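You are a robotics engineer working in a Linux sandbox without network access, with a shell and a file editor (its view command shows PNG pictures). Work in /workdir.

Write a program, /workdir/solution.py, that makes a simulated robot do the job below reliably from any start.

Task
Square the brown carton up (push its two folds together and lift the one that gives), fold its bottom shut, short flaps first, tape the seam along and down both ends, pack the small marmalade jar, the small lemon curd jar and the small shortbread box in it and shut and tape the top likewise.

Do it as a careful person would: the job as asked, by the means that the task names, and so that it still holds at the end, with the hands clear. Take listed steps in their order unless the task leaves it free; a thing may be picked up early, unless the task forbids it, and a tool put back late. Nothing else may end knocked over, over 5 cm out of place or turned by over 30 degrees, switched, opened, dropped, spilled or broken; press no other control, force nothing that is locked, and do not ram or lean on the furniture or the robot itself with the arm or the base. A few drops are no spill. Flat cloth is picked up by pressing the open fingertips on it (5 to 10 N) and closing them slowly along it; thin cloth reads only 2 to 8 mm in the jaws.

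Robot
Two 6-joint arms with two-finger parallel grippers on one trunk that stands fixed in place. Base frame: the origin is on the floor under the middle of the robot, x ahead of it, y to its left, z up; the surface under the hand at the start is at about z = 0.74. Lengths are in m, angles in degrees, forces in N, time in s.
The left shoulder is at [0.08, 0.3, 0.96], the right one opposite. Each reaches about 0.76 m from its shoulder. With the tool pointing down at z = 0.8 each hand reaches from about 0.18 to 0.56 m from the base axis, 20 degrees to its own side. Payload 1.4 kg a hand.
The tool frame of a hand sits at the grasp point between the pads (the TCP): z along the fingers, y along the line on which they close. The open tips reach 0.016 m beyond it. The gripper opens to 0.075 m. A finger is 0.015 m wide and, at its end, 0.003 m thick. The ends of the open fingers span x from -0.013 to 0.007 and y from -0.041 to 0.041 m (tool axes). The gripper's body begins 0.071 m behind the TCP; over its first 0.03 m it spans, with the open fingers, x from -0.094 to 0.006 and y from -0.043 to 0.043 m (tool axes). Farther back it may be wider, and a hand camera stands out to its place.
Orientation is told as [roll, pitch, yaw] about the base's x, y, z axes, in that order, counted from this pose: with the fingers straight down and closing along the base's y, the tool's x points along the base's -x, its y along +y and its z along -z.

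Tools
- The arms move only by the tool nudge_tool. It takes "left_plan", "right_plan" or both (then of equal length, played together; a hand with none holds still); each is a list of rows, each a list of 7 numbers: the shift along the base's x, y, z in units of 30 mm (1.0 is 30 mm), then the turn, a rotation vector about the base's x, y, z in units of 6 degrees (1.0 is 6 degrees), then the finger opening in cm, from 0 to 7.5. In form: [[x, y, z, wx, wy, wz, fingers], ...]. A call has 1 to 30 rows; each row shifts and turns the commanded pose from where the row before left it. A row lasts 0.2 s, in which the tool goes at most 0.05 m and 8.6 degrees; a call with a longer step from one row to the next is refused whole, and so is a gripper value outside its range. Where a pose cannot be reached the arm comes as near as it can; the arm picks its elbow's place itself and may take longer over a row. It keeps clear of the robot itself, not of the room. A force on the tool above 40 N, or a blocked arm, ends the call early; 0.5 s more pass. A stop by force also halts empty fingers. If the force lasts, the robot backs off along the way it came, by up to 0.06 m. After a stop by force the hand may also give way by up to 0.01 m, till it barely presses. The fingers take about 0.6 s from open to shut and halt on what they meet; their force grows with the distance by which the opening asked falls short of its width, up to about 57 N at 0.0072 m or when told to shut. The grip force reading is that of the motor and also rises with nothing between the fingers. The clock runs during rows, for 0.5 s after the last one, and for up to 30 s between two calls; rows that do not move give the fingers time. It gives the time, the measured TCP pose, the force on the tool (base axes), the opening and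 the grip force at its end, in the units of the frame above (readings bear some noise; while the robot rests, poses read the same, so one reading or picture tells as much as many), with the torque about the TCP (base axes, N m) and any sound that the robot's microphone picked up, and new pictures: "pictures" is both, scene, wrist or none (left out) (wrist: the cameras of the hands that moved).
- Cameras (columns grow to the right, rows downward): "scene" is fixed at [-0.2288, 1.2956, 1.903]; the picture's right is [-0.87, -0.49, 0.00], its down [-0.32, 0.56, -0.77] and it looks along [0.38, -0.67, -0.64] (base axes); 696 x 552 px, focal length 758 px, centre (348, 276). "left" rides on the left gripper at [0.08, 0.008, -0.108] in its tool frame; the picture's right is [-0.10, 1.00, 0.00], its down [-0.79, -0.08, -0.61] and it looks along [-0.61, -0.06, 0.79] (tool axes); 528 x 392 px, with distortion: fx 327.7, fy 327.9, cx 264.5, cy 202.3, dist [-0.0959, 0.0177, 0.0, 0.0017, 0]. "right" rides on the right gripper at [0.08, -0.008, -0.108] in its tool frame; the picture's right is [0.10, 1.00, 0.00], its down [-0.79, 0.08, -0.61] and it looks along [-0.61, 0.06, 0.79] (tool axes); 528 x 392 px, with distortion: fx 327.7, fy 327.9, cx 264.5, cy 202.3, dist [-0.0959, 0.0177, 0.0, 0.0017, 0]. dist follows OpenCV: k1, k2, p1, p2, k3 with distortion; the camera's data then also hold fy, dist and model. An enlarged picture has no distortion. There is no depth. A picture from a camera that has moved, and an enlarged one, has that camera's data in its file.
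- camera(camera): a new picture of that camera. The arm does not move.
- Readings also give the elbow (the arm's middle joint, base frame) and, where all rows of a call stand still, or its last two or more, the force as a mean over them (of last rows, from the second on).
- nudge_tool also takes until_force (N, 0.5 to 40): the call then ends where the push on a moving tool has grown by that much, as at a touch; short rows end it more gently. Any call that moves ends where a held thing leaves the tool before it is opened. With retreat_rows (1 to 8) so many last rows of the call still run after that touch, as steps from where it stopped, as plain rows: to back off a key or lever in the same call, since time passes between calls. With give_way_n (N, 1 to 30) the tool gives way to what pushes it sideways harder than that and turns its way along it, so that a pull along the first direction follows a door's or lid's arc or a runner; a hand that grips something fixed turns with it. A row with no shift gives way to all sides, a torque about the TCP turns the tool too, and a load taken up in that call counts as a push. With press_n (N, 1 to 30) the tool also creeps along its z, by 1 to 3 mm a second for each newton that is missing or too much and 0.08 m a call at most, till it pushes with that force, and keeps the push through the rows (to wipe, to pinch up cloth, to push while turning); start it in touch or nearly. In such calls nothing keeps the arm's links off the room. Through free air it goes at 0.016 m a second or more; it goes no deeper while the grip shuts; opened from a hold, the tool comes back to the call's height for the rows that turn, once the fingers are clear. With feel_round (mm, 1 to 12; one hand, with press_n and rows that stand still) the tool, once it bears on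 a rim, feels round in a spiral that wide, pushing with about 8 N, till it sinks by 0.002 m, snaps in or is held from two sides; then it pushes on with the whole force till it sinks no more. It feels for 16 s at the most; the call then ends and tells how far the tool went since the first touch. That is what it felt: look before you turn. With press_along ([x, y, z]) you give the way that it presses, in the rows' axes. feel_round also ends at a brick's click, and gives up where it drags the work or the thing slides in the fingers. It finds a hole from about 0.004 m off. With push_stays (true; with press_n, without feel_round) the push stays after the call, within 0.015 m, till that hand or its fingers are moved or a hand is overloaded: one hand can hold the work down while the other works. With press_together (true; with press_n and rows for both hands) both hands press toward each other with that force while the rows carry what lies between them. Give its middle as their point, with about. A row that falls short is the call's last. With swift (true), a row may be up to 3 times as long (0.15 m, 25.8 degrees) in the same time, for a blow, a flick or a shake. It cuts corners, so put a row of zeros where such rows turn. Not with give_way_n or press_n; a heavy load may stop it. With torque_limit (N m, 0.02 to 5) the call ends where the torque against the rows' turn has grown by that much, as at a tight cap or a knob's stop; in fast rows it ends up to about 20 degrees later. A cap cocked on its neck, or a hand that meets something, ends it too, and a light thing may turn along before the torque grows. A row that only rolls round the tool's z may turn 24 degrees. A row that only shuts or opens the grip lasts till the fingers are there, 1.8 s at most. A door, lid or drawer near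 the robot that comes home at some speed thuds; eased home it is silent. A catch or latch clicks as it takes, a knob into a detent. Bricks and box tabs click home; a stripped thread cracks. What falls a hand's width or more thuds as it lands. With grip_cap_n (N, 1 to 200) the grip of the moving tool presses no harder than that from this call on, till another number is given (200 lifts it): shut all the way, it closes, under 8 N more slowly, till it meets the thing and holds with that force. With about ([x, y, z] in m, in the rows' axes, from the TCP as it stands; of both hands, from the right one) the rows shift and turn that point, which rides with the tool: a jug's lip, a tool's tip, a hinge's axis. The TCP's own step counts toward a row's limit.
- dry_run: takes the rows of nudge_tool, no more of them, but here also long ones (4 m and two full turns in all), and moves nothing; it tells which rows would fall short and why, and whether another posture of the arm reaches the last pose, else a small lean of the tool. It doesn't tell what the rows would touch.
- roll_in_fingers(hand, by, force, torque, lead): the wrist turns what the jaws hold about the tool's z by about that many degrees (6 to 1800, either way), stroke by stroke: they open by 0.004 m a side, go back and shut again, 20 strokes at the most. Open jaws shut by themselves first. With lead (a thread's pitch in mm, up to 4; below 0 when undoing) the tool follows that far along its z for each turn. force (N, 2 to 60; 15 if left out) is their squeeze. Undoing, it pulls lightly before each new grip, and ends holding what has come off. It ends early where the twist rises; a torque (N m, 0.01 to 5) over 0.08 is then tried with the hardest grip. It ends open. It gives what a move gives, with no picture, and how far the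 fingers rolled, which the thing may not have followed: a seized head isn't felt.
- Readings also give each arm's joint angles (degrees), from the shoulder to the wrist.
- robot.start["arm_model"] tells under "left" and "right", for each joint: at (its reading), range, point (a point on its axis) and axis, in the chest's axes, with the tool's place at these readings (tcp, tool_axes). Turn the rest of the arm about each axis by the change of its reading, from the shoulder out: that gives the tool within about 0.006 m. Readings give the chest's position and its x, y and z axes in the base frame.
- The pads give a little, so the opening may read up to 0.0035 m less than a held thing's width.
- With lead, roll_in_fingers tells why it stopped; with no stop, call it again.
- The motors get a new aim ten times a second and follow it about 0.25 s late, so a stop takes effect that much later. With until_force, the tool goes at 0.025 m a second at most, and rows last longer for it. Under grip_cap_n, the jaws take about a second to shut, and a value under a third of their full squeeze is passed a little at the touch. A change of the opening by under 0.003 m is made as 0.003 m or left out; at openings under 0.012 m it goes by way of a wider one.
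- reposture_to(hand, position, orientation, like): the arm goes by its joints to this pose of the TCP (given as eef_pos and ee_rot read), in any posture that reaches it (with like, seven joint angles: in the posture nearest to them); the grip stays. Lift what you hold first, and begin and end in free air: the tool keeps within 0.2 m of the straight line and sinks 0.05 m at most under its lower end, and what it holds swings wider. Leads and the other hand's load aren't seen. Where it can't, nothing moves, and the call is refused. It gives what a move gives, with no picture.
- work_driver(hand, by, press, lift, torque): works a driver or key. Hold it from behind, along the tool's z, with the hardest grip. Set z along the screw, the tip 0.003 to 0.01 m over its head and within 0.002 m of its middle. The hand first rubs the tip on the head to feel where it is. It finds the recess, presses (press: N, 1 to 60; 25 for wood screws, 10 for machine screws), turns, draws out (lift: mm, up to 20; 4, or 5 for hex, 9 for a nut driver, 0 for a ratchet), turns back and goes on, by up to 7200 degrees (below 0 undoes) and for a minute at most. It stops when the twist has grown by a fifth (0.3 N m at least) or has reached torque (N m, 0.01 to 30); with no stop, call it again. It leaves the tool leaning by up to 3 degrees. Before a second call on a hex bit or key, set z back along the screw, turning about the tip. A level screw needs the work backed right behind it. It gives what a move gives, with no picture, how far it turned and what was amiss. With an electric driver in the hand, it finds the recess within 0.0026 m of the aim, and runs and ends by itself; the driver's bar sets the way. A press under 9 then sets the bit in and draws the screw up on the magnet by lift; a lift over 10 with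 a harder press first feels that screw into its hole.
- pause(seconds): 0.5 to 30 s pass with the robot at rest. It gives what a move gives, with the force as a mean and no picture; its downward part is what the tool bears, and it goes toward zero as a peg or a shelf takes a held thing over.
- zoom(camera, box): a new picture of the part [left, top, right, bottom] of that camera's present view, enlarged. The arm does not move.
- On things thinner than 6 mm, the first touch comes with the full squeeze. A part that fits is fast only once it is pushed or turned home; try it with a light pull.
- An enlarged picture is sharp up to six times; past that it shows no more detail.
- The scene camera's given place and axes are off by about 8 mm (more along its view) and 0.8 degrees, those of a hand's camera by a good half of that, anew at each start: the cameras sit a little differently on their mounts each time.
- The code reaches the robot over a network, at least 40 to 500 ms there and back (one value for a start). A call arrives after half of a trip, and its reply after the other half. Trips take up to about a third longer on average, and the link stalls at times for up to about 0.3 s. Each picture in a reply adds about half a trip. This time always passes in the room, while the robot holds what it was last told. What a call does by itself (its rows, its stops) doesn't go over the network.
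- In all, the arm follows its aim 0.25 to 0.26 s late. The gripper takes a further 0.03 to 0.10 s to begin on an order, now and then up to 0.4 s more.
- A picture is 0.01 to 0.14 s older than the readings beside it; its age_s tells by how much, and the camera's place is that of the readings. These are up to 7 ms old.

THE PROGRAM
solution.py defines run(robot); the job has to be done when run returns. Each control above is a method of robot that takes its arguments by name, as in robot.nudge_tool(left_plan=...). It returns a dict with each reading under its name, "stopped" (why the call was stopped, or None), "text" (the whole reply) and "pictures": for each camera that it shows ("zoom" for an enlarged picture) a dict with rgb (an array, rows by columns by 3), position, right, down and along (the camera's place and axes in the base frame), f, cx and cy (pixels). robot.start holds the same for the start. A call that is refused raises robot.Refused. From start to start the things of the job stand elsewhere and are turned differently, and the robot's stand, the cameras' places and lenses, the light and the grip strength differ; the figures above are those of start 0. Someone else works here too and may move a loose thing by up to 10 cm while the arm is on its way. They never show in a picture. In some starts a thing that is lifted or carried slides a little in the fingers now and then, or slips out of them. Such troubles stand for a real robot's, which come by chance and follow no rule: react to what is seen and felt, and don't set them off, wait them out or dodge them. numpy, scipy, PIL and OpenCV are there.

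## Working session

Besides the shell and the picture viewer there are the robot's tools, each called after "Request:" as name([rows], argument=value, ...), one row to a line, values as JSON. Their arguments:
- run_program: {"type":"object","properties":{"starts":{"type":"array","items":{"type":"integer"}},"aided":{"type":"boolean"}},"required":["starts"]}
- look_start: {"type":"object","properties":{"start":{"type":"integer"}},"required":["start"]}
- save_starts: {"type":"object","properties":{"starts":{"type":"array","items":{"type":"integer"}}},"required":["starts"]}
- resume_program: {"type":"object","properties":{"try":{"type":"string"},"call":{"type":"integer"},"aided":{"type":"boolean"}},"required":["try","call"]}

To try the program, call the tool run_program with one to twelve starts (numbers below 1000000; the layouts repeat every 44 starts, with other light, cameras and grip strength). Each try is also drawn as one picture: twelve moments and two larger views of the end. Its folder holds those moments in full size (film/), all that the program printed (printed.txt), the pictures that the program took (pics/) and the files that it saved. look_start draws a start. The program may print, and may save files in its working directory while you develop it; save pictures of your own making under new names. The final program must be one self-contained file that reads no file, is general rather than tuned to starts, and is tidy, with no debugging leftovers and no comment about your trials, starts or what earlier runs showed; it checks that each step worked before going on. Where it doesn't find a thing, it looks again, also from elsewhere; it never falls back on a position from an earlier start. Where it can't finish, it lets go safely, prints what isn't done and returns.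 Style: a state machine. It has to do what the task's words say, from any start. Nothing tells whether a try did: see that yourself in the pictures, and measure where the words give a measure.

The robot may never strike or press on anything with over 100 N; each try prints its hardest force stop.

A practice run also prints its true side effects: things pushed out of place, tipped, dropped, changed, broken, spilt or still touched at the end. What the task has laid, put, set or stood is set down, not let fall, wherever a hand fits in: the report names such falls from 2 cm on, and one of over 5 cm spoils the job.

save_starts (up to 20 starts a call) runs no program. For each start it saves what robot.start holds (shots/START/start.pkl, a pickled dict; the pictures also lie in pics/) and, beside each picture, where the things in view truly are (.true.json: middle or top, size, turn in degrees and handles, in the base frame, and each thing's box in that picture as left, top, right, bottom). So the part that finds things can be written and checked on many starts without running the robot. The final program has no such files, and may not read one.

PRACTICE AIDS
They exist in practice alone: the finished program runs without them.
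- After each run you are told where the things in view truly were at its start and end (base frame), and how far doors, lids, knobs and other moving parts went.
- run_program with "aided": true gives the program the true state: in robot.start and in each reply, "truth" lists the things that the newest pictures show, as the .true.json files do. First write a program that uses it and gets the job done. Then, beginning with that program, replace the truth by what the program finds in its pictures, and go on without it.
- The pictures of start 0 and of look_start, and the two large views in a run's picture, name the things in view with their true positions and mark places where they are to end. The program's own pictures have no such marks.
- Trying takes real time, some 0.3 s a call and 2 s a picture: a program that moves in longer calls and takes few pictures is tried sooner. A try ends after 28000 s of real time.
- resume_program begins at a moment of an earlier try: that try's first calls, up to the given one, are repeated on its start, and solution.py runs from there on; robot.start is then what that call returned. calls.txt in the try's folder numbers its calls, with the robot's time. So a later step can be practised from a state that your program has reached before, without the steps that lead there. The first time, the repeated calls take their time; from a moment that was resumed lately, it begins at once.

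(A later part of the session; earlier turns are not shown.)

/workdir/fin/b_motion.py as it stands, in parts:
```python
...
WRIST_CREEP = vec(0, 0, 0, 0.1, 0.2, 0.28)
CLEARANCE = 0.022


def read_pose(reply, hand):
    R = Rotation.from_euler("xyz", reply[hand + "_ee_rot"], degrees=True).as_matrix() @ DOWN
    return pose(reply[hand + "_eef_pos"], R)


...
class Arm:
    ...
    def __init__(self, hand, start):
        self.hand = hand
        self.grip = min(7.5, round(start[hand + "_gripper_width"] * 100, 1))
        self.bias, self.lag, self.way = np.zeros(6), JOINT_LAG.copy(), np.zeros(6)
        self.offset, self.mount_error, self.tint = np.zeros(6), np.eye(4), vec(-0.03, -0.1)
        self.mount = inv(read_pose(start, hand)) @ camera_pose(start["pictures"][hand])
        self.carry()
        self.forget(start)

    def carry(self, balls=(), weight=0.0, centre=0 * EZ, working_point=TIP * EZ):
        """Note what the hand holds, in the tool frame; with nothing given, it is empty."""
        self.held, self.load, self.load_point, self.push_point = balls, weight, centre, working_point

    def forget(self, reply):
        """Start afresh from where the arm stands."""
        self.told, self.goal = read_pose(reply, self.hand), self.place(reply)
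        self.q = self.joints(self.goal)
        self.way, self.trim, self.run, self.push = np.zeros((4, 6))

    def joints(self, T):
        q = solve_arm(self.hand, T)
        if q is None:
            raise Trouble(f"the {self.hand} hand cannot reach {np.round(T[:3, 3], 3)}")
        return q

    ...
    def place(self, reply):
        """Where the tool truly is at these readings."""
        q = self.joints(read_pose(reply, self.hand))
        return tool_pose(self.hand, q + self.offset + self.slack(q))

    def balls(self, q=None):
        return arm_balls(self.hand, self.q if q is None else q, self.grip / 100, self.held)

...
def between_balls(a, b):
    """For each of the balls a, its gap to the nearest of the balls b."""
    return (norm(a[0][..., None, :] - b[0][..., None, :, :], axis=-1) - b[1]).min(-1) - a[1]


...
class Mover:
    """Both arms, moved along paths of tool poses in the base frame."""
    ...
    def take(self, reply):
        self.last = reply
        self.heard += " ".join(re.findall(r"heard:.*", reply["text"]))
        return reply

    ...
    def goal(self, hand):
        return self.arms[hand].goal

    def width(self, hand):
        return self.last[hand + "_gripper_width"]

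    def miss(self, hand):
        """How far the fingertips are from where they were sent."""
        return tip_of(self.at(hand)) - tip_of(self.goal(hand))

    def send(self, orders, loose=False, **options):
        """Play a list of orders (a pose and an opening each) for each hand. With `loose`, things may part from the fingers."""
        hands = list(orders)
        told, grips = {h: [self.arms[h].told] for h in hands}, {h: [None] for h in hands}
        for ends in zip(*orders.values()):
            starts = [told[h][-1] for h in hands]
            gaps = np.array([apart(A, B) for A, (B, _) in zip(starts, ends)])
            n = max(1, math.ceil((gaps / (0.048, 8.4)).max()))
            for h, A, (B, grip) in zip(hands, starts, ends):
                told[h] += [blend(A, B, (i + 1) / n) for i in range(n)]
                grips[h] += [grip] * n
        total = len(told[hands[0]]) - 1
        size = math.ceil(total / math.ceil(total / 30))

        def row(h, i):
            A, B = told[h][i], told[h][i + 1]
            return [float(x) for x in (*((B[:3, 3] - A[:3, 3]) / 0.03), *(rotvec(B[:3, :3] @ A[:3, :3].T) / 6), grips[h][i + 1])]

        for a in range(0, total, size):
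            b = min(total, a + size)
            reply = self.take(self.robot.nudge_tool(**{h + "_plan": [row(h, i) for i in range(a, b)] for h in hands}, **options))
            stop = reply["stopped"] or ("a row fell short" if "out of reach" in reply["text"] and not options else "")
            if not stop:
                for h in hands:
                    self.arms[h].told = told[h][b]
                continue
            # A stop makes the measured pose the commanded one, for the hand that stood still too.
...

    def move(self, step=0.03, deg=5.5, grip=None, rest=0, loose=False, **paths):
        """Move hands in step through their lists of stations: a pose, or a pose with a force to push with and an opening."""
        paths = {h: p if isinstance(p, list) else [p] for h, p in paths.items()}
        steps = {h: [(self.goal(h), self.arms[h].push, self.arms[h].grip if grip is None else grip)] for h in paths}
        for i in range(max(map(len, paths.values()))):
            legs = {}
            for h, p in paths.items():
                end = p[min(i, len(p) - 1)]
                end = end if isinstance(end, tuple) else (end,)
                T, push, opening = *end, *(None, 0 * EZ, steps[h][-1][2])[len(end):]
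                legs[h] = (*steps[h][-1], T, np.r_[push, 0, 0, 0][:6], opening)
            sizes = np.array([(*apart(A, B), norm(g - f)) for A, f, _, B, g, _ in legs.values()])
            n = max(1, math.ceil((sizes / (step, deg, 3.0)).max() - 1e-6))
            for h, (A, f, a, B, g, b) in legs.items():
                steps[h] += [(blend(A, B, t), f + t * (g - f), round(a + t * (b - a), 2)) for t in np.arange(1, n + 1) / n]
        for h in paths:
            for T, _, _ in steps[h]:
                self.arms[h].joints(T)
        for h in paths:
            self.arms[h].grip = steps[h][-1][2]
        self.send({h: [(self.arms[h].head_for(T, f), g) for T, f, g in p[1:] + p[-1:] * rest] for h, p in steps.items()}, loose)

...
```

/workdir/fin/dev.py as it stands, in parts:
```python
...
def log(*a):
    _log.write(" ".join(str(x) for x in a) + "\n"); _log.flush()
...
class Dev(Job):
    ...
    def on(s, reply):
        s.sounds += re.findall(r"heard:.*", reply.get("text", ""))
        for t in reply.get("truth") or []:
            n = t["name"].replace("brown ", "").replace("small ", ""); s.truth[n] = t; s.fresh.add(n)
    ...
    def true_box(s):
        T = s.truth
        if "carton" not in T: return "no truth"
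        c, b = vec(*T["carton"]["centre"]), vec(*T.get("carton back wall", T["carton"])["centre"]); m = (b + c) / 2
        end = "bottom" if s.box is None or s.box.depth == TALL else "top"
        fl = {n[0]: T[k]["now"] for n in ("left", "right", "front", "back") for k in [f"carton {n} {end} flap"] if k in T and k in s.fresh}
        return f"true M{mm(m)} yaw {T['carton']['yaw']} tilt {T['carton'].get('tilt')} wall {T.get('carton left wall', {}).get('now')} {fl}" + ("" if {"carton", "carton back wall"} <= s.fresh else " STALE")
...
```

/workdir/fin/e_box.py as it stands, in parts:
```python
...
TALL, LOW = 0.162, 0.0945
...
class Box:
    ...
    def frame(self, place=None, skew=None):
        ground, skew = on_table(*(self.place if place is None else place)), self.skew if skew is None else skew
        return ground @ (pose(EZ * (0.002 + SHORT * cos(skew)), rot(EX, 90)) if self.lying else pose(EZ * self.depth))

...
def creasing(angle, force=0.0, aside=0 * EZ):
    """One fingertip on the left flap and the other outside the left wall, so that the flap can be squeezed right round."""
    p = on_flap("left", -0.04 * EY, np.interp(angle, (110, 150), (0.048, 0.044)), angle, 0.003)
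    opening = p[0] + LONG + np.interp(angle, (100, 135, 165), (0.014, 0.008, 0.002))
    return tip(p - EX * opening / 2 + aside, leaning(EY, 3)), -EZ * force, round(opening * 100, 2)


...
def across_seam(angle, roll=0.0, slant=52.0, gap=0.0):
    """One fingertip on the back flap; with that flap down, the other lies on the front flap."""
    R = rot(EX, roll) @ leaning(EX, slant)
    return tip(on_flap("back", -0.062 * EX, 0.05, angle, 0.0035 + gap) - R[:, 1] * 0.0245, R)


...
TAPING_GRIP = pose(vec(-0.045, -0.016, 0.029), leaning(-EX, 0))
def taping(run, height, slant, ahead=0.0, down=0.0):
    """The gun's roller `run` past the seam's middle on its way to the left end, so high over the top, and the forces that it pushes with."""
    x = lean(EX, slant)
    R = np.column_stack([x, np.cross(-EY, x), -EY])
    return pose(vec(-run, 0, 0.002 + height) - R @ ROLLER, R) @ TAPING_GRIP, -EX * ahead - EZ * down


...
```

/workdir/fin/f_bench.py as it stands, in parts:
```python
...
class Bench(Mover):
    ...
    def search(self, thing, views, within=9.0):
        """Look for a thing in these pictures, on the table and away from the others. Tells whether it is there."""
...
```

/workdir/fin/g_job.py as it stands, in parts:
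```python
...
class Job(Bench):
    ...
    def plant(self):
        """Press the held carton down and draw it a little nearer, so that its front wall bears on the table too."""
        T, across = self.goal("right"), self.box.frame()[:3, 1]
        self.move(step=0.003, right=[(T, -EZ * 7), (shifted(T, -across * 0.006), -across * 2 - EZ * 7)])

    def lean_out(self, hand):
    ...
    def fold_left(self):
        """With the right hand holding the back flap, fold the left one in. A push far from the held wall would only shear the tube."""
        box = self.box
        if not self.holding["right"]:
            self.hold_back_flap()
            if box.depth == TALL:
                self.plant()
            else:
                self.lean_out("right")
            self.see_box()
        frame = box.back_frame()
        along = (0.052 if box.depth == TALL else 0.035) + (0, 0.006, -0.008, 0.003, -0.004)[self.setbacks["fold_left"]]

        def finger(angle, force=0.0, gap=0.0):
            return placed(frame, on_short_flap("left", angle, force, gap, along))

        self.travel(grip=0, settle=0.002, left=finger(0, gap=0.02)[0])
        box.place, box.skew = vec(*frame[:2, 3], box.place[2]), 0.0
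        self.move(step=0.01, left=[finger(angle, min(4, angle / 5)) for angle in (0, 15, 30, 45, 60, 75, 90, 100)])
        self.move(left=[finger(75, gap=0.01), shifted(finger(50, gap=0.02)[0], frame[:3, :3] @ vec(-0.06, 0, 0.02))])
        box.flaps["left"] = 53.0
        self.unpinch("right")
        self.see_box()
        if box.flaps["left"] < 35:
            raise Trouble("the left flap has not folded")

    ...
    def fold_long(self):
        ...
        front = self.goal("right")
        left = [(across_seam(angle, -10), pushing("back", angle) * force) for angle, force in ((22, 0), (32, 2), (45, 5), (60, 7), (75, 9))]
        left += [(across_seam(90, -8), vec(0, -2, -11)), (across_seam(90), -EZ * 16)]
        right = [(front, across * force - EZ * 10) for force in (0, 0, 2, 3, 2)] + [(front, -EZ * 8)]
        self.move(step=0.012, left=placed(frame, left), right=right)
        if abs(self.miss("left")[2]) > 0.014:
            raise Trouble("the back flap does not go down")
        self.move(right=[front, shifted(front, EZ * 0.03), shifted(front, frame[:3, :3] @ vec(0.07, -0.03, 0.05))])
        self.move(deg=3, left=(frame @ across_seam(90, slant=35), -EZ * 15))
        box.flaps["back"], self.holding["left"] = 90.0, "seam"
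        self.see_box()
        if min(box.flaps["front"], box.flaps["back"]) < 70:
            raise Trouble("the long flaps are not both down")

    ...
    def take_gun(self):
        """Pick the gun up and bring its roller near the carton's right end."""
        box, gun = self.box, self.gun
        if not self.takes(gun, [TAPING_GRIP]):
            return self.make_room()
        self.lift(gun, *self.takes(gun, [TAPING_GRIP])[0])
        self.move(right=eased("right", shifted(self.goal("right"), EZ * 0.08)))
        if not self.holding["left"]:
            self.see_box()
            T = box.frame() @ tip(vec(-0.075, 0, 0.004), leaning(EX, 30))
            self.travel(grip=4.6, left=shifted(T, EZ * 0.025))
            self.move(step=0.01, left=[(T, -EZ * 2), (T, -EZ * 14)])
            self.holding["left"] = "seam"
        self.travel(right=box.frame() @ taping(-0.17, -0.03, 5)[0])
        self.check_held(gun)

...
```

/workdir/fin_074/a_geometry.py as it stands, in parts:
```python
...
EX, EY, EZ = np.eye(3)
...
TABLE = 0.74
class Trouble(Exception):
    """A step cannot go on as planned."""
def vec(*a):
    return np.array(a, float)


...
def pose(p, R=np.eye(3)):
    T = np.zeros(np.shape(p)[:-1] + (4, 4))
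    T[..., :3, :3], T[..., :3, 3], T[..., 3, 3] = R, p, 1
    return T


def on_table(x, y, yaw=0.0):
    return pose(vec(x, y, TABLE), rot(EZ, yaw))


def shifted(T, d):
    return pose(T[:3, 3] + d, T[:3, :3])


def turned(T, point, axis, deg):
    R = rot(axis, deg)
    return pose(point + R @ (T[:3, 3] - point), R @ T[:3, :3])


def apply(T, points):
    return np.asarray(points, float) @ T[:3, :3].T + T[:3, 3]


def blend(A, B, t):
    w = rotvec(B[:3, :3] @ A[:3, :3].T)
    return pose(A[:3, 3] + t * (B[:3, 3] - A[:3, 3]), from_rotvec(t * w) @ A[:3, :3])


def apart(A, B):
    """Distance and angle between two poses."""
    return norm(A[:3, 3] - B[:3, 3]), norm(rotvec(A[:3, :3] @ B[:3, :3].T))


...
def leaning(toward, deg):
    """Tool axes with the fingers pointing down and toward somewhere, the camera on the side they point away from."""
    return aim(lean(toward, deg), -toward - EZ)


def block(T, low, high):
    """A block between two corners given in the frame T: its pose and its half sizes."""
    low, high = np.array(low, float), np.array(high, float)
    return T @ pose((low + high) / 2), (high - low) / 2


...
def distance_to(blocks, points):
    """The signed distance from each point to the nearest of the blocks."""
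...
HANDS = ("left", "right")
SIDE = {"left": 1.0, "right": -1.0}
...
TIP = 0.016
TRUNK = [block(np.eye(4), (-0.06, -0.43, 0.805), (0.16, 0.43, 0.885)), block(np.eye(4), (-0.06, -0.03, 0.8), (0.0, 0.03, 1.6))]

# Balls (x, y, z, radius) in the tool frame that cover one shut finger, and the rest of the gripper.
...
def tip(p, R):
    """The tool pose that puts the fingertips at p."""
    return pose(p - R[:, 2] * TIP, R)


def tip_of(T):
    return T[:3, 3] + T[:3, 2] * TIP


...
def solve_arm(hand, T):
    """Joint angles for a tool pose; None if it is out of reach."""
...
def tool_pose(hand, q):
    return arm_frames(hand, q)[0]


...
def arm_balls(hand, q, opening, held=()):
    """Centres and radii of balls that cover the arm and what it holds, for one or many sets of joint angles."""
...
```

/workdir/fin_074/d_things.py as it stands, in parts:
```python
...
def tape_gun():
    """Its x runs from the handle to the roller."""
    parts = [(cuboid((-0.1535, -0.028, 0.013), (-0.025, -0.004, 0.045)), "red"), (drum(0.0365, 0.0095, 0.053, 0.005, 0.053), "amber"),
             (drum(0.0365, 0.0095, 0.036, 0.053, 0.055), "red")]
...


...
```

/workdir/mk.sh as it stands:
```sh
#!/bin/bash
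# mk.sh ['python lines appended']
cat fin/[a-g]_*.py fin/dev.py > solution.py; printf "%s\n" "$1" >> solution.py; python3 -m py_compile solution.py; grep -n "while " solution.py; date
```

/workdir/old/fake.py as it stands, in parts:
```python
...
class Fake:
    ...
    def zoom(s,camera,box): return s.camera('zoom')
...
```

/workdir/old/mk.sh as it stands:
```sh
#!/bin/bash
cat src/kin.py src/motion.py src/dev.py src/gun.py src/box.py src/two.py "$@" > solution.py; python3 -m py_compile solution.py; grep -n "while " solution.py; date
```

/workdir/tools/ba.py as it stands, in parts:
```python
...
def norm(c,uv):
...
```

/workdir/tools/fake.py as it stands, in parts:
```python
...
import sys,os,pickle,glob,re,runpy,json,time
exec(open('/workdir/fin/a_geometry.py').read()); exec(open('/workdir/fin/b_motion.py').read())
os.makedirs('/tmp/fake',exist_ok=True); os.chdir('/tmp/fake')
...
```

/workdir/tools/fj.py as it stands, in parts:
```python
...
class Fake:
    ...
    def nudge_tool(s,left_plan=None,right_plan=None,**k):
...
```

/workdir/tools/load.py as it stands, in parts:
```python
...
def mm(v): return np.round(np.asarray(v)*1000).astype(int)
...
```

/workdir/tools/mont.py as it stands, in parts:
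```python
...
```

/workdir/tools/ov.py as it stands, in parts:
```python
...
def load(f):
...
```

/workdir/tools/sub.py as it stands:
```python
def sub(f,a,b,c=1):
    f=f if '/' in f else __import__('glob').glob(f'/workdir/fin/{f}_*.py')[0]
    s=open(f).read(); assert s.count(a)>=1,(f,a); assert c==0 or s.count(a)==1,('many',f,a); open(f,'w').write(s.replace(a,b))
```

```bash
cd /workdir && cat > /tmp/a6.py <<'E'
exec(open('/workdir/tools/load.py').read())
AA,OKA,BB,OKB=pickle.load(open('/tmp/dry.pkl','rb'))
nm=lambda i:f'fing{i}' if i<28 else 'palm' if i<37 else 'body' if i<41 else 'brk' if i<44 else 'cam' if i==44 else ['m1','m2','knuck','mid'][i-45] if i<49 else 'fore' if i<55 else 'upper'
def pr(l,r,gl,gr):
    a,b=arm_balls('left',l,gl),arm_balls('right',r,gr); d=norm(a[0][:,None]-b[0],axis=-1)-a[1][:,None]-b[1]
    return [(nm(i),nm(j),round(d[i,j]*1000)) for i,j in zip(*np.unravel_index(np.argsort(d,None)[:3],d.shape))]
for run,c in (('077_start36',243),('077_start36',316),('077_start14',403),('077_start14',487),('077_start29',0),('077_start34',0)):
    L=pickle.load(open(f'/workdir/runs/{run}/joints.pkl','rb')); cur={}
    for e in L:
        cur[e['h']]=e
        if e['who'].startswith('tape:1746'):
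            print(run,e['c'],'told',pr(solve_arm('left',cur['left']['told']),solve_arm('right',cur['right']['told']),.046,.0)[:2],'read',pr(solve_arm('left',cur['left']['read']),solve_arm('right',cur['right']['read']),.046,.0)[:2])
# where is the other arm's motor in the tool frame of the conflicting hand
for l,r,g in AA:
    p=pr(l,r,g/100,g/100)[0]
    if p[2]>-6:
        h,o,q,qo=('left','right',l,r) if p[0][:4] in('fing','palm') else ('right','left',r,l)
        b=arm_balls(o,qo,g/100); k={'m2':46,'knuck':47}.get(p[1] if h=='left' else p[0],46)
        print(h,g,p,mm(apply(inv(tool_pose(h,q)),b[0][k])))
E
python3 /tmp/a6.py
```

```text
077_start36 243 told [('m2', 'fing0', -3), ('m2', 'fing2', -3)] read [('m2', 'fing5', 3), ('m2', 'fing2', 3)]
077_start36 285 told [('m2', 'fing2', 6), ('m2', 'fing0', 6)] read [('knuck', 'palm', 33), ('m2', 'fing0', 36)]
077_start36 316 told [('m2', 'fing2', -3), ('m2', 'fing16', -1)] read [('m2', 'fing2', -3), ('m2', 'fing5', -1)]
077_start36 243 told [('m2', 'fing0', -3), ('m2', 'fing2', -3)] read [('m2', 'fing5', 3), ('m2', 'fing2', 3)]
077_start36 285 told [('m2', 'fing2', 6), ('m2', 'fing0', 6)] read [('knuck', 'palm', 33), ('m2', 'fing0', 36)]
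077_start36 316 told [('m2', 'fing2', -3), ('m2', 'fing16', -1)] read [('m2', 'fing2', -3), ('m2', 'fing5', -1)]
077_start14 403 told [('knuck', 'palm', 18), ('m2', 'fing0', 20)] read [('m2', 'fing2', 26), ('m2', 'fing5', 28)]
077_start14 488 told [('m2', 'fing0', 1), ('m2', 'fing2', 1)] read [('m2', 'fing2', 9), ('m2', 'fing5', 10)]
077_start14 403 told [('knuck', 'palm', 18), ('m2', 'fing0', 20)] read [('m2', 'fing2', 26), ('m2', 'fing5', 28)]
077_start14 488 told [('m2', 'fing0', 1), ('m2', 'fing2', 1)] read [('m2', 'fing2', 9), ('m2', 'fing5', 10)]
077_start29 181 told [('m2', 'fing0', 12), ('m2', 'fing1', 16)] read [('m2', 'fing2', 9), ('m2', 'fing0', 11)]
077_start29 240 told [('m2', 'fing0', 14), ('m2', 'fing14', 17)] read [('m2', 'fing2', 14), ('m2', 'fing0', 15)]
077_start29 442 told [('m2', 'fing0', 19), ('m2', 'fing1', 22)] read [('m2', 'fing2', 13), ('m2', 'fing0', 14)]
077_start29 510 told [('m2', 'fing0', 15), ('m2', 'fing14', 19)] read [('m2', 'fing2', 12), ('m2', 'fing0', 13)]
077_start34 168 told [('m2', 'fing0', 10), ('m2', 'fing2', 11)] read [('m2', 'fing2', 10), ('m2', 'fing5', 11)]
077_start34 225 told [('m2', 'fing0', 8), ('m2', 'fing2', 10)] read [('m2', 'fing2', 10), ('m2', 'fing5', 12)]
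right 4.5 ('m2', 'fing0', -4) [-8 61 40]
right 0.0 ('knuck', 'fing0', 25) [ 2 77 49]
right 0.0 ('m2', 'fing2', 19) [-29  72   9]
right 4.5 ('m2', 'fing13', 6) [-74  96 -59]
left 0.0 ('fing14', 'm2', -4) [-13 -32  45]
left 0.0 ('fing27', 'm2', 6) [-108  -58  -18]
left 0.0 ('palm', 'fore', 6) [-116  138  -45]
right 0.0 ('knuck', 'fing13', -5) [-136   24  -25]
right 0.0 ('m2', 'fing0', -5) [-30  21  41]
right 0.0 ('m2', 'fing0', 22) [22 69 33]
right 0.0 ('m2', 'palm', 13) [ -4  83 -20]
right 7.5 ('m2', 'fing0', -4) [-18  80  30]
right 0.0 ('m2', 'fing0', 9) [-5 55 41]
right 0.0 ('knuck', 'palm', 15) [-115   78  -13]
right 4.5 ('m2', 'fing0', -2) [18 67 31]
right 0.0 ('m2', 'fing5', 11) [-57  48  21]
```

```bash
cd /workdir && cat > /tmp/a7.py <<'E'
exec(open('/workdir/tools/load.py').read())
from scipy.optimize import differential_evolution
AA,OKA,BB,OKB=pickle.load(open('/tmp/dry.pkl','rb'))
def prep(S):
    C=[]
    for h,q,g in S:
        c,r=arm_balls(h,q,g/100); C.append(c*vec(1,SIDE[h],1))
    return np.array(C),r
B,r=prep(BB); O,_=prep(OKB[::2])
base=lambda C:(distance_to(TRUNK,C)-r).min(1)
b0,o0=base(B),base(O)
def dist(C,p):
    lo,hi=vec(p[0],p[2],.8),vec(p[1],p[3],p[4]); return (norm(np.maximum(0,np.maximum(lo-C,C-hi)),axis=-1)-r).min(1)
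def loss(p):
    return np.maximum(0,np.minimum(b0,dist(B,p))-0.0).clip(0,.03).sum()*3+np.maximum(0,-np.minimum(0.01,dist(O,p))-.012).sum()*.5
res=differential_evolution(loss,[(-.06,.08),(.08,.2),(.15,.3),(.3,.45),(.89,1.1)],seed=0,maxiter=40,popsize=8,tol=1e-3)
print(res.x.round(3),res.fun)
b=np.minimum(b0,dist(B,res.x)); o=np.minimum(o0,dist(O,res.x))
print('conflict',np.sort(mm(b))[::2]); print('ok',np.percentile(mm(o),[0,1,2,5,10,20]),np.percentile(mm(o0),[0,1,2,5,10,20]))
for i in np.argsort(-b)[:8]: print(mm(b[i]),BB[i][0],BB[i][2],np.round(BB[i][1]),mm(tool_pose(BB[i][0],BB[i][1])[:3,3]))
c,r=arm_balls('left',vec(-25,-43,130,80,90,0),.075); print('34:',dist(c[None],res.x))
E
python3 /tmp/a7.py
```

```text
[0.076 0.173 0.265 0.431 0.963] 0.32173777344351295
conflict [-45 -33 -31 -28 -27 -26 -26 -26 -26 -26 -25 -24 -23 -22 -19 -18 -17 -16 -15 -13 -13 -13 -13 -11 -10  -9  -9  -8  -8  -7  -7  -5  -4  -4  -2  -1   0   0   1   3   4  12]
ok [-33.   -26.   -22.9  -13.25  -4.    11.  ] [-33.   -19.45 -12.    -1.25  11.    32.  ]
15 right 4.5 [ 52.   5. 149.  -8.  76. -24.] [232 -44 809]
12 right 0.0 [ 79. -38. 148.  34.  87.  -5.] [ 98 -87 922]
7 right 4.5 [ 59.  10. 144.   9.  99. -30.] [ 234 -106  789]
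4 right 7.5 [ 39.   4. 160. -24.  57. -21.] [226 -65 808]
3 left 4.5 [ 37.  -0. 142.  26.  59. -19.] [195 103 842]
3 right 7.5 [ 66.  11. 159. -49. 111. -63.] [287 -21 860]
2 right 4.5 [-21.  -6. 156.  23.  93. -86.] [ 222 -419  805]
1 right 0.0 [ -17.   -1.  152.   31.  100. -118.] [ 231 -421  808]
34: [0.002]
```

```bash
cd /workdir && for r in 077_start29 077_start34 077_start36 074_start20 074_start10 074_start4; do echo $r; f=runs/$r/log.txt; n=$(grep -n "== .* stand_up" $f | head -1 | cut -d: -f1); sed -n "$((n-1)),$((n+18))p" $f | sed 's/, /,/g; s/^ *//; s/<<module>:[0-9]*//; s/| true.*yaw/|/' | grep -v "look\|settle:[0-9]*<travel\|^==\|^c.*travel" | cut -c1-130; done
```

```text
077_start29
BOX c110 exp[344,60][-86,10,6,13,2,9] est[343,58][-86,12,4,15,4,46] lying sc[0.91] 3s | -86.0 tilt 0 wall 79.7 {'l': 0.0,'r': -0.0
c114 t181 stand_up:1545 R[-1,1,2] a1 f[-5,-4,4] w60 
c115 t183 fingers:564<pinch:1565 R[4,7,13] a3 f[-3,-3,0] w3 
c116 t185 stand_up:1552 R[5,0,0] a2 f[-6,-2,-4] w2 
c117 t188 stand_up:1553 R[8,8,16] a4 f[-10,-2,-2] w2 
c118 t189 settle:560<stand_up:1554 R[3,7,10] a3 f[-8,-3,3] w2 
c119 t191 plant:1578<stand_up:1556 R[6,4,9] a3 f[10,0,10] w2 
BOX c121 exp[370,0][-85,12,4,15,4,46] est[381,19][-85,12,0,6,0,0]  sc[0.92] 4s | -85.0 tilt 90 wall 79.5 {'l': 0.0,'r': -0.0,'f': 
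c125 t201 fold_left:1618 L[-4,5,-3] a2 f[-6,3,2] w0 
c126 t203 fold_left:1619 L[1,-1,-2] a1 f[0,-2,-4] w0 
c127 t204 unpinch:1571<fold_left:1621 R[5,5,11] a3 f[6,0,2] w2 
077_start34
BOX c99 exp[330,58][-87,10,2,0,0,2] est[330,58][-87,10,0,0,0,2] lying sc[0.94] 3s | -87.0 tilt 0 wall 80.5 {'l': 0.0,'r': 0.0,'f':
c103 t164 stand_up:1545 R[-1,1,3] a0 f[-4,-4,2] w60 
c104 t165 fingers:564<pinch:1565 R[4,7,13] a3 f[-3,-3,2] w3 
c105 t168 stand_up:1552 R[7,1,2] a2 f[-5,-2,-4] w2 
c106 t171 stand_up:1553 R[9,9,15] a4 f[-9,-2,-2] w2 
c107 t172 settle:560<stand_up:1554 R[4,8,10] a3 f[0,1,6] w2 
c108 t174 plant:1578<stand_up:1556 R[7,3,6] a2 f[8,0,9] w2 
BOX c110 exp[370,0][-85,10,0,0,0,2] est[375,14][-85,10,4,0,1,4]  sc[0.97] 4s | -86.0 tilt 90 wall 83.0 {'l': 0.0,'r': 0.0,'f': 0.1
c113 t183 fold_left:1618 L[-1,3,-4] a1 f[-6,4,1] w0 
c114 t185 fold_left:1619 L[-1,-3,-4] a1 f[2,-2,-4] w0 
c115 t186 unpinch:1571<fold_left:1621 R[7,4,8] a3 f[1,-1,0] w2 
c116 t188 fingers:564<unpinch:1572 R[6,5,5] a2 f[7,1,4] w60 
077_start36
BOX c125 exp[300,81][-97,10,0,9,1,0] est[298,78][-97,12,0,6,4,0] lying sc[0.88] 2s | -96.0 tilt 0 wall 80.0 {'l': 0.0,'r': -0.0,'f
c128 t203 stand_up:1545 R[-2,4,3] a1 f[-4,-7,2] w60 
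c129 t205 fingers:564<pinch:1565 R[5,13,19] a4 f[-2,-3,3] w3 
c130 t208 stand_up:1552 R[6,0,3] a2 f[-6,-3,-4] w2 
c131 t211 stand_up:1553 R[8,9,16] a5 f[-10,-3,-1] w2 
c132 t212 settle:560<stand_up:1554 R[6,9,16] a4 f[-5,-1,5] w2 
c133 t214 plant:1578<stand_up:1556 R[10,8,14] a5 f[9,-1,13] w2 
BOX c135 exp[365,0][-85,12,0,6,4,0] est[381,20][-84,15,0,6,20,11]  sc[0.92] 4s | -84.0 tilt 90 wall 76.2 {'l': 0.0,'r': -0.0,'f': 
c139 t224 fold_left:1618 L[57,36,48] a15 f[-6,16,15] w0 
c140 t226 fold_left:1619 L[0,-3,-2] a1 f[6,-3,1] w0 
c141 t227 unpinch:1571<fold_left:1621 R[14,-10,15] a5 f[-1,-4,6] w2 
c142 t229 fingers:564<unpinch:1572 R[8,-1,13] a4 f[-2,-1,2] w60 
074_start20
BOX c134 exp[358,54][-86,10,3,3,0,2] est[358,54][-86,10,3,3,0,2] lying sc[0.94] 3s | -87.0 tilt 0 wall 80.9 {'l': 0.2,'r': 0.0,'f'
c138 t253 stand_up:1500 R[0,3,0] a1 f[-5,-3,5] w60 
c139 t254 fingers:556<pinch:1520 R[3,6,4] a2 f[-3,-2,3] w3 
c140 t258 stand_up:1507 R[3,0,-4] a1 f[-7,-3,-6] w3 
c141 t261 stand_up:1508 R[-2,7,5] a2 f[-11,-2,-2] w3 
c142 t262 settle:552<stand_up:1509 R[-1,7,6] a2 f[-9,0,-3] w3 
c143 t264 plant:1533<stand_up:1511 R[3,4,3] a2 f[10,0,10] w3 
BOX c145 exp[370,0][-85,10,3,3,0,2] est[367,25][-94,11,3,0,3,0]  sc[0.94] 4s | -85.0 tilt 90 wall 84.2 {'l': 0.2,'r': 0.0,'f': 0.1
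c147 t274 fold_left:1565 L[22,46,5] a10 f[-7,16,7] w0 
c148 t276 fold_left:1566 L[-1,-2,-5] a1 f[2,-1,-5] w0 
c149 t278 unpinch:1526<fold_left:1568 R[2,-4,5] a2 f[5,0,3] w3 
c150 t280 fingers:556<unpinch:1527 R[8,0,6] a2 f[8,0,3] w60 
074_start10
BOX c78 exp[399,63][-88,11,1,4,0,0] est[399,61][-87,11,2,3,0,1] lying sc[0.93] 4s | -87.0 tilt 0 wall 81.0 {'l': 0.0,'r': -0.0,'f'
c82 t140 stand_up:1500 R[0,3,6] a1 f[-6,-4,3] w60 
c83 t142 fingers:556<pinch:1520 R[3,5,10] a2 f[-3,-2,2] w3 
c84 t145 stand_up:1507 R[4,0,-1] a1 f[-6,-2,-5] w2 
c85 t148 stand_up:1508 R[-1,5,11] a2 f[-11,-3,-2] w2 
c86 t149 settle:552<stand_up:1509 R[-1,6,11] a2 f[-10,-3,1] w2 
c87 t151 plant:1533<stand_up:1511 R[1,6,10] a2 f[8,1,12] w2 
BOX c89 exp[370,0][-85,11,2,3,0,1] est[365,22][-84,8,3,0,4,2]  sc[0.97] 4s | -85.0 tilt 90 wall 84.1 {'l': 0.0,'r': -0.0,'f': 0.3,
c93 t161 fold_left:1565 L[-2,2,-5] a1 f[-6,2,1] w0 
c94 t164 fold_left:1566 L[2,2,-2] a0 f[0,-2,-5] w0 
c95 t165 unpinch:1526<fold_left:1568 R[2,6,12] a2 f[3,1,4] w2 
074_start4
BOX c101 exp[371,69][-91,10,0,2,0,0] est[369,70][-93,10,0,5,0,7] lying sc[0.93] 3s | -92.0 tilt 0 wall 80.3 {'l': 0.0,'r': 0.0,'f'
c105 t172 stand_up:1500 R[-2,0,1] a0 f[-5,-4,4] w60 
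c106 t173 fingers:556<pinch:1520 R[1,3,5] a1 f[-3,-4,6] w3 
c107 t176 stand_up:1507 R[2,2,-1] a1 f[-8,-1,-5] w3 
c108 t180 stand_up:1508 R[2,7,7] a2 f[-10,-2,-3] w3 
c109 t181 settle:552<stand_up:1509 R[0,6,7] a2 f[-7,0,1] w3 
c110 t182 plant:1533<stand_up:1511 R[4,3,4] a2 f[10,0,10] w3 
BOX c112 exp[370,0][-85,10,0,5,0,7] est[375,12][-85,11,2,1,1,2]  sc[0.97] 5s | -85.0 tilt 90 wall 79.9 {'l': 0.0,'r': 0.0,'f': 0.9
c116 t193 fold_left:1565 L[-2,6,-4] a2 f[-7,3,2] w0 
c117 t195 fold_left:1566 L[0,-1,-6] a1 f[6,-2,1] w0 
c118 t196 unpinch:1526<fold_left:1568 R[3,3,6] a2 f[2,-1,0] w3 
```

```bash
cd /workdir && for r in 077_start29 077_start34 077_start36 074_start20 074_start10 074_start4 074_start34 073_start* 072_start*; do for d in runs/$r; do f=$d/log.txt; [ -f $f ] || continue; echo $d; grep -E "fold_long|^  BOX" $f | grep -B1 -A7 "travel.*<fold_long.* R\[" | grep -E "fold_long:[0-9]+<<mod.*L\[.*R\[|BOX|TROUBLE" | sed 's/, /,/g; s/^ *//; s/<<module>:[0-9]*//; s/exp.*est/est/; s/sc.*true//; s/fold_long:[0-9]*//' | cut -c1-150; done; done 2>/dev/null | head -90
```

```text
runs/077_start29
c154 t253  L[-4,0,-8] a2 f[4,-2,6] w2 R[-2,0,-2] a1 f[0,1,13] w0 
c415 t709  L[-3,0,-2] a1 f[0,2,10] w3 R[-2,-2,-5] a1 f[-1,1,13] w0 
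runs/077_start34
c140 t235  L[-1,1,-7] a2 f[0,0,10] w2 R[-1,3,-2] a1 f[-2,0,13] w0 
runs/077_start36
c217 t370  L[-1,4,-8] a2 f[6,-3,3] w3 R[3,-2,-3] a1 f[0,2,13] w0 
runs/074_start20
c203 t384  L[1,0,-4] a1 f[0,-1,8] w3 R[-1,1,-4] a1 f[-1,0,12] w0 
c448 t908  L[-6,-2,-6] a2 f[-1,4,11] w3 R[-5,0,-6] a1 f[0,0,12] w0 
runs/074_start10
c124 t223  L[-3,2,-5] a1 f[3,-3,7] w3 R[0,1,-4] a1 f[0,2,14] w0 
runs/074_start4
c148 t254  L[11,11,-3] a5 f[1,0,9] w3 R[-34,-14,-28] a9 f[-4,-2,11] w0 
!! TROUBLE fold_long the front flap does not go down ['']
BOX c155 est[396,-47][-63,4,85,80,12,23]   M[399,-47,856] yaw -63.0 tilt 90 wall 90.9 {'l': 91.7,'r': 80.5,'f': 8.6,'b': 24.1}
BOX c163 est[384,18][-87,0,94,65,15,0]   M[388,10,858] yaw -84.0 tilt 90 wall 89.4 {'l': 91.7,'r': 66.9,'f': 8.3,'b': 6.0}
BOX c172 est[389,-38][-71,-2,95,91,11,44]   M[394,-40,858] yaw -70.0 tilt 90 wall 92.2 {'l': 91.6,'r': 84.1,'f': 3.7,'b': 46.0}
c174 t311  L[2,2,3] a2 f[1,1,9] w3 R[0,4,1] a2 f[-1,0,14] w0 
c542 t1045  L[-9,-2,-2] a1 f[0,1,11] w3 R[-6,0,-2] a1 f[0,2,13] w0 
runs/074_start34
c148 t237  L[-1,1,-7] a1 f[0,0,10] w2 R[2,3,-1] a2 f[0,1,13] w0 
runs/073_start1
runs/073_start10
runs/073_start34
runs/073_start6
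runs/072_start10
runs/072_start20
runs/072_start34
runs/072_start4
c221 t395  L[10,14,2] a6 f[0,2,10] w3 R[-31,-16,-31] a9 f[-2,-2,9] w0 
```

```bash
cd /workdir && for d in runs/07[3-7]_start*; do f=$d/log.txt; [ -f $f ] || continue; grep -E "fold_long:[0-9]+<<mod.*L\[.*w4[0-9] R\[" $f | sed "s/, /,/g; s/^ */${d:5} /; s/<<module>:[0-9]*//; s/fold_long:[0-9]*//" | cut -c1-150; done; cat > /tmp/a8.py <<'E'
exec(open('/workdir/tools/load.py').read())
for x in (.355,.385):
  F=on_table(x,-.05,-70)@pose(EZ*TALL)
  R=F@taping(-.11+.055,.012,30)[0]; b=arm_balls('right',solve_arm('right',R),.022)
  g=tape_gun(); gb=(apply(R@inv(TAPING_GRIP),g.balls[:,:3]),g.balls[:,3])
  for slant,yaw,al in ((35,0,0),(45,0,0),(52,0,0),(35,0,-.015),(45,0,-.015),(35,12,0),(35,-12,0)):
    T=F@shifted(turned(across_seam(90,slant=slant),tip_of(across_seam(90,slant=slant)),EZ,yaw),EX*al); q=solve_arm('left',T); a=arm_balls('left',q,.046)
    print(x,slant,yaw,al,np.round(q),'gap',mm(between_balls(a,b).min()),'gun',mm(between_balls(a,gb).min()),'low',mm((a[0][:,2]-a[1])[28:].min()-TABLE-TALL),'trunk',mm((distance_to(TRUNK,a[0])-a[1]).min()))
E
python3 /tmp/a8.py; sed -n '/^def taping/,/^def /p' fin/*.py | head -12
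```

```text
074_start10 c132 t237  L[-6,0,-3] a1 f[3,0,16] w46 R[9,1,-3] a3 f[-4,0,7] w0 
074_start20 c211 t399  L[-3,2,-3] a1 f[3,-1,16] w46 R[8,0,-3] a3 f[-2,0,7] w0 
074_start20 c456 t923  L[-5,4,-6] a2 f[5,-1,14] w46 R[3,-1,-5] a2 f[1,2,8] w0 
074_start34 c156 t250  L[-6,1,-2] a2 f[3,1,16] w46 R[11,3,-1] a3 f[-2,1,8] w0 
074_start4 c182 t324  L[-3,0,-2] a1 f[3,0,15] w46 R[8,4,1] a3 f[1,1,10] w0 
074_start4 c550 t1059  L[-6,4,-4] a1 f[4,0,14] w46 R[4,2,-1] a2 f[2,1,7] w0 
077_start14 c312 t451  L[-10,19,-24] a6 f[7,-2,11] w45 R[-2,-6,-17] a3 f[2,-1,5] w0 
077_start14 c348 t515  L[6,11,-9] a3 f[4,-1,14] w46 R[1,-4,-20] a2 f[3,2,5] w0 
077_start14 c385 t582  L[10,10,-3] a5 f[6,-3,12] w46 R[5,4,-2] a3 f[4,1,10] w0 
077_start29 c162 t266  L[-6,0,-4] a2 f[5,0,15] w46 R[6,2,-2] a3 f[0,0,8] w0 
077_start29 c423 t722  L[-5,3,-5] a1 f[3,0,14] w46 R[7,-3,-4] a1 f[1,1,8] w0 
077_start34 c148 t248  L[-6,1,-2] a2 f[4,0,16] w46 R[8,3,-1] a3 f[0,1,9] w0 
077_start36 c225 t384  L[-4,3,-7] a2 f[6,-1,16] w46 R[10,0,-2] a2 f[1,1,8] w0 
0.355 35 0 0 [ 43.   8. 114.  26.  75. -23.] gap 5 gun -14 low 43 trunk 122
0.355 45 0 0 [ 40.   3. 125.  11.  69. -22.] gap 31 gun 18 low 16 trunk 105
0.355 52 0 0 [ 38.  -0. 133.   0.  66. -21.] gap 50 gun 42 low -4 trunk 96
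0.355 35 0 -0.015 [ 41.   6. 117.  26.  74. -24.] gap 17 gun -1 low 43 trunk 118
0.355 45 0 -0.015 [ 39.  -0. 128.  12.  68. -23.] gap 43 gun 32 low 16 trunk 101
0.355 35 12 0 [ 45.   7. 116.  23.  83. -11.] gap -7 gun -22 low 43 trunk 100
0.355 35 -12 0 [ 41.  11. 110.  32.  68. -36.] gap 13 gun -3 low 43 trunk 141
0.385 35 0 0 [ 39.  13. 108.  28.  73. -26.] gap 8 gun -11 low 43 trunk 147
0.385 45 0 0 [ 37.   8. 119.  13.  67. -25.] gap 34 gun 20 low 16 trunk 133
0.385 52 0 0 [ 35.   5. 127.   2.  63. -23.] gap 52 gun 44 low -4 trunk 125
0.385 35 0 -0.015 [ 38.  11. 111.  28.  72. -27.] gap 20 gun 2 low 43 trunk 143
0.385 45 0 -0.015 [ 35.   5. 122.  13.  66. -26.] gap 46 gun 34 low 16 trunk 128
0.385 35 12 0 [ 41.  11. 110.  25.  81. -14.] gap -4 gun -20 low 43 trunk 123
0.385 35 -12 0 [ 38.  16. 103.  34.  66. -39.] gap 16 gun 1 low 43 trunk 160
def taping(run, height, slant, ahead=0.0, down=0.0):
    """The gun's roller `run` past the seam's middle on its way to the left end, so high over the top, and the forces that it pushes with."""
    x = lean(EX, slant)
    R = np.column_stack([x, np.cross(-EY, x), -EY])
    return pose(vec(-run, 0, 0.002 + height) - R @ ROLLER, R) @ TAPING_GRIP, -EX * ahead - EZ * down


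def item_grip(thing, pitch):
```

```bash
cd /workdir && cp -r fin fin_077 && python3 - <<'E'
exec(open('/workdir/tools/sub.py').read())
old=open('/workdir/fin/b_motion.py').read()
a=old.index('        for a in range(0, total, size):'); b=old.index('    def move(self')
new='''        def go_on(at):
            return at < total and self.send({h: list(zip(told[h][at + 1:], grips[h][at + 1:])) for h in hands}, loose, **options)

        for a in range(0, total, size):
            b = min(total, a + size)
            reply = self.take(self.robot.nudge_tool(**{h + "_plan": [row(h, i) for i in range(a, b)] for h in hands}, **options))
            stop, short = reply["stopped"], re.findall(FELL_SHORT, reply["text"])
            b = a + int(short[0][1]) if short else b
            for h in hands:
                self.arms[h].told = told[h][b]
            if stop:
                # A stop makes the measured pose the commanded one, for the hand that stood still too.
                idle = {h: [(arm.told, arm.grip)] for h, arm in self.arms.items() if h not in hands}
                for h in HANDS:
                    self.arms[h].told = read_pose(reply, h)
                parted = "left the tool" in stop
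                if parted and idle:
                    self.send(idle, True)
                if parted and loose and not any(self.arms[h].held and self.width(h) < 0.01 for h in hands):
                    stopped_in = re.search(r"row (\\d+)", stop)
                    return go_on(min(total - 1, a + int(stopped_in[1]) if stopped_in else b)) if a + 1 < total else None
            elif short:
                # A row that falls short is the call's last, and the commanded pose stays where that row got to.
                for h, _, distance, turn in short:
                    A, B = told[h][b - 1:b + 1]
                    shares = np.minimum(1, vec(float(distance), float(turn)) / np.maximum(apart(A, B), 1e-4))
                    self.arms[h].told = pose(blend(B, A, shares[0])[:3, 3], blend(B, A, shares[1])[:3, :3])
                if all(float(distance) < 0.035 and float(turn) < 8 for *_, distance, turn in short):
                    return go_on(b)
            if stop or short:
                for h in hands:
                    self.arms[h].forget(reply)
                raise Trouble((stop or "the arm cannot get there").split(";")[0])

'''
print(old[a:b][-900:])
open('/tmp/new_send.txt','w').write(new)
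E
grep -h "left the tool" runs/07[47]*/log.txt | grep -o "stopped in row [0-9]* ([a-z ]*)[^;]*" | sort | uniq -c | sort -rn | head; grep -h "left the tool" runs/077*/log.txt | grep TEXT | head -2
```

```text
        # A stop makes the measured pose the commanded one, for the hand that stood still too.
            idle = {h: [(arm.told, arm.grip)] for h, arm in self.arms.items() if h not in hands}
            for h in HANDS if reply["stopped"] else hands:
                self.arms[h].told = read_pose(reply, h)
            parted = "left the tool" in stop
            if parted and idle:
                self.send(idle, True)
            if parted and loose and not any(self.arms[h].held and self.width(h) < 0.01 for h in hands):
                stopped_in = re.search(r"row (\d+)", stop)
                at = min(total, a + int(stopped_in[1]) + 1) if stopped_in else b
                return self.send({h: list(zip(told[h][at:], grips[h][at:])) for h in hands}, at < total, **options)
            for h in hands:
                self.arms[h].forget(reply)
            raise Trouble(stop.split(";")[0])


      2 stopped in row 3 (right hand): the held thing left the tool
      1 stopped in row 3 (right hand): the held thing left the tool ['take_gun:1662', 'move:516', 'send:1898', 'send:492']
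      1 stopped in row 1 (right hand): the held thing left the tool ['take_gun:1717', 'move:524', 'send:1957', 'send:502']
      1 stopped in row 1 (left hand): the held thing left the tool ['pack:1840', 'travel:549', 'move:524', 'send:1957']
```

```bash
cd /workdir && python3 - <<'E'
exec(open('/workdir/tools/sub.py').read())
old=open('/workdir/fin/b_motion.py').read()
a=old.index('        for a in range(0, total, size):'); b=old.index('    def move(self')
new='''        def go_on(at, loose):
            self.send({h: list(zip(told[h][at:], grips[h][at:])) for h in hands}, loose, **options)

        for a in range(0, total, size):
            b = min(total, a + size)
            reply = self.take(self.robot.nudge_tool(**{h + "_plan": [row(h, i) for i in range(a, b)] for h in hands}, **options))
            stop, short = reply["stopped"], re.findall(FELL_SHORT, reply["text"])
            if stop:
                # A stop makes the measured pose the commanded one, for the hand that stood still too.
                idle = {h: [(arm.told, arm.grip)] for h, arm in self.arms.items() if h not in hands}
                for h in HANDS:
                    self.arms[h].told = read_pose(reply, h)
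                parted, stopped_in = "left the tool" in stop, re.search(r"row (\\d+)", stop)
                if parted and idle:
                    self.send(idle, True)
                if parted and loose and not any(self.arms[h].held and self.width(h) < 0.01 for h in hands):
                    at = min(total, a + int(stopped_in[1]) + 1) if stopped_in else b
                    return go_on(at, at < total)
            else:
                # A row that falls short is the call's last, and the commanded pose stays where that row got to.
                b = a + int(short[0][1]) if short else b
                for h in hands:
                    self.arms[h].told = told[h][b]
                for h, _, distance, turn in short:
                    A, B = told[h][b - 1:b + 1]
                    shares = np.minimum(1, vec(float(distance), float(turn)) / np.maximum(apart(A, B), 1e-4))
                    self.arms[h].told = pose(blend(B, A, shares[0])[:3, 3], blend(B, A, shares[1])[:3, :3])
                if not short:
                    continue
                if all(apart(self.arms[h].told, told[h][b])[0] < 0.03 for h in hands) and depth < 12:
                    return go_on(b + 1, loose) if b < total else None
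            for h in hands:
                self.arms[h].forget(reply)
            raise Trouble((stop or "the arm cannot get there").split(";")[0])

'''
new=new.replace(" and depth < 12","")
open('/workdir/fin/b_motion.py','w').write(old[:a]+new+old[b:])
sub('b','CLEARANCE = 0.022\n','CLEARANCE = 0.022\nFELL_SHORT = r"(left|right) hand out of reach[^(]*\\(row (\\d+)[^)]*?(?:\\)[^)]*?)?short by ([\\d.]+) m and ([\\d.]+) deg"\n')
sub('b','''        self.carry()
        self.forget(start)''','''        self.told = read_pose(start, hand)
        self.carry()
        self.forget(start)''')
sub('b','''        self.told, self.goal = read_pose(reply, self.hand), self.place(reply)
''','''        self.goal = self.place(reply)
''')
sub('a','block(np.eye(4), (-0.06, -0.03, 0.8), (0.0, 0.03, 1.6))]','block(np.eye(4), (-0.06, -0.03, 0.8), (0.0, 0.03, 1.6))]\nTRUNK += [block(np.eye(4), (0.076, y - 0.08, 0.885), (0.165, y + 0.08, 0.955)) for y in (-0.35, 0.35)]')
sub('e','np.interp(angle, (100, 135, 165), (0.014, 0.008, 0.002))','np.interp(angle, (105, 135, 165), (0.021, 0.009, 0.002))')
sub('g','across_seam(90, slant=35), -EZ * 15','across_seam(90, slant=42), -EZ * 15')
sub('g','tip(vec(-0.075, 0, 0.004), leaning(EX, 30))','tip(vec(-0.075, 0, 0.004), leaning(EX, 38))')
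sub('g','''        """Press the held carton down and draw it a little nearer, so that its front wall bears on the table too."""
        T, across = self.goal("right"), self.box.frame()[:3, 1]
        self.move(step=0.003, right=[(T, -EZ * 7), (shifted(T, -across * 0.006), -across * 2 - EZ * 7)])
''','''        """Press the held carton down and draw it a little nearer, so that its front wall bears on the table too. The flap leans out."""
        along, across = self.box.frame()[:3, :2].T
        T = shifted(self.goal("right"), EZ * max(0, self.miss("right")[2] - 0.004))
        self.move(step=0.003, right=[(T, -EZ * 7), (shifted(turned(T, T[:3, 3], along, -3), -across * 0.006), -across * 2 - EZ * 7)])
''')
sub('g','(0.052 if box.depth == TALL else 0.035) + (0, 0.006, -0.008, 0.003, -0.004)','(0.05 if box.depth == TALL else 0.035) + (0, -0.005, 0.005, -0.01, 0)')
E
python3 - <<'E'
import re
src=open('/workdir/fin/b_motion.py').read(); exec(re.search(r'^FELL_SHORT.*',src,re.M)[0])
for t in ["left hand out of reach, approached as far as the arm can: row 2 (row 2: joint 4 at its end (1 is at the shoulder); short by 0.008 m and 0.0 degrees)\nright hand out of reach, approached as far as the arm can: row 2 (row 2: the arm would meet the robot's body; short by 0.015 m and 5.0 degrees)"]: print(re.findall(FELL_SHORT,t))
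E
sed -i 's/^FELL_SHORT = .*/FELL_SHORT = r"(left|right) hand out of reach.*?\\(row (\\d+).*?short by ([\\d.]+) m and ([\\d.]+) deg"/' fin/b_motion.py; grep -n "^FELL_SHORT" fin/b_motion.py; sed -n '/^def turned/,/^$/p;/^def blend/,/^$/p' fin/a_geometry.py
```

```text
[('left', '2', '0.008', '0.0'), ('right', '2', '0.015', '5.0')]
11:FELL_SHORT = r"(left|right) hand out of reach.*?\(row (\d+).*?short by ([\d.]+) m and ([\d.]+) deg"
def turned(T, point, axis, deg):
    R = rot(axis, deg)
    return pose(point + R @ (T[:3, 3] - point), R @ T[:3, :3])

def blend(A, B, t):
    w = rotvec(B[:3, :3] @ A[:3, :3].T)
    return pose(A[:3, 3] + t * (B[:3, 3] - A[:3, 3]), from_rotvec(t * w) @ A[:3, :3])
```

```bash
cd /workdir && python3 - <<'E'
exec(open('/workdir/tools/sub.py').read())
sub('b','''        told, grips = {h: [self.arms[h].told] for h in hands}, {h: [None] for h in hands}
        for ends in zip(*orders.values()):''','''        told, grips, done = {h: [self.arms[h].told] for h in hands}, {h: [None] for h in hands}, [0]
        for ends in zip(*orders.values()):''')
sub('b','''            for h, A, (B, grip) in zip(hands, starts, ends):
''','''            done += [done[-1] + 1] * n
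            for h, A, (B, grip) in zip(hands, starts, ends):
''')
sub('b','''        def go_on(at, loose):
            self.send({h: list(zip(told[h][at:], grips[h][at:])) for h in hands}, loose, **options)

''','')
sub('b','''                    return go_on(at, at < total)''','''                    return self.send({h: list(zip(told[h][at:], grips[h][at:])) for h in hands}, at < total, **options)''')
sub('b','''                if all(apart(self.arms[h].told, told[h][b])[0] < 0.03 for h in hands):
                    return go_on(b + 1, loose) if b < total else None
''','''                if all(float(distance) < 0.035 and float(turn) < 12 for *_, distance, turn in short):
                    return self.send({h: orders[h][done[b]:] for h in hands}, loose, **options) if done[b] < done[-1] else None
''')
E
cat > exp/l3.py <<'E'
RESUME = ("077_start14", 338)
UNTIL = lambda s, name: s.robot.calls > 338
_mv = Mover.move
def _snap(s, tag):
    r = s.robot.zoom(camera="scene", box=[230, 170, 470, 360]); s.on(r)
    cv2.imwrite(f"z_{s.robot.calls}_{tag}.png", r["pictures"]["zoom"]["rgb"][..., ::-1]); log("  SNAP", tag, s.true_box())
def _move(s, *a, **k):
    who = sys._getframe(1).f_code.co_name
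    if who == "fold_long" and isinstance(k.get("left"), list) and len(k["left"]) == 7 and len(k.get("right", ())) == 6:
        _snap(s, "pre")
        for i in range(7):
            _mv(s, step=0.012, left=k["left"][i], right=k["right"][min(i, 5)]); _snap(s, f"s{i}")
    else:
        _mv(s, *a, **k)
        if who == "fold_long": _snap(s, "m")
Mover.move = _move
E
./mk.sh "$(cat exp/l3.py)"; python3 -c "
import cv2;print(cv2.imread('/workdir/runs/077_start14/pics/000_scene.png').shape)"; ls runs/077_start14/film | head -20
```

```text
885:    It is TALL while it stands on its unfolded top flaps and LOW once its bottom is shut. Lying, it has its back wall uppermost.
1742:        """Lay a strip up the right end and along the seam while the left hand holds the carton, and cut it beyond the left end."""
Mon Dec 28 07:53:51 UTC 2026
(552, 696, 3)
00_0s.png
01_45s.png
02_81s.png
03_106s.png
04_161s.png
05_229s.png
06_320s.png
07_443s.png
08_615s.png
09_720s.png
10_849s.png
11_987s.png
```

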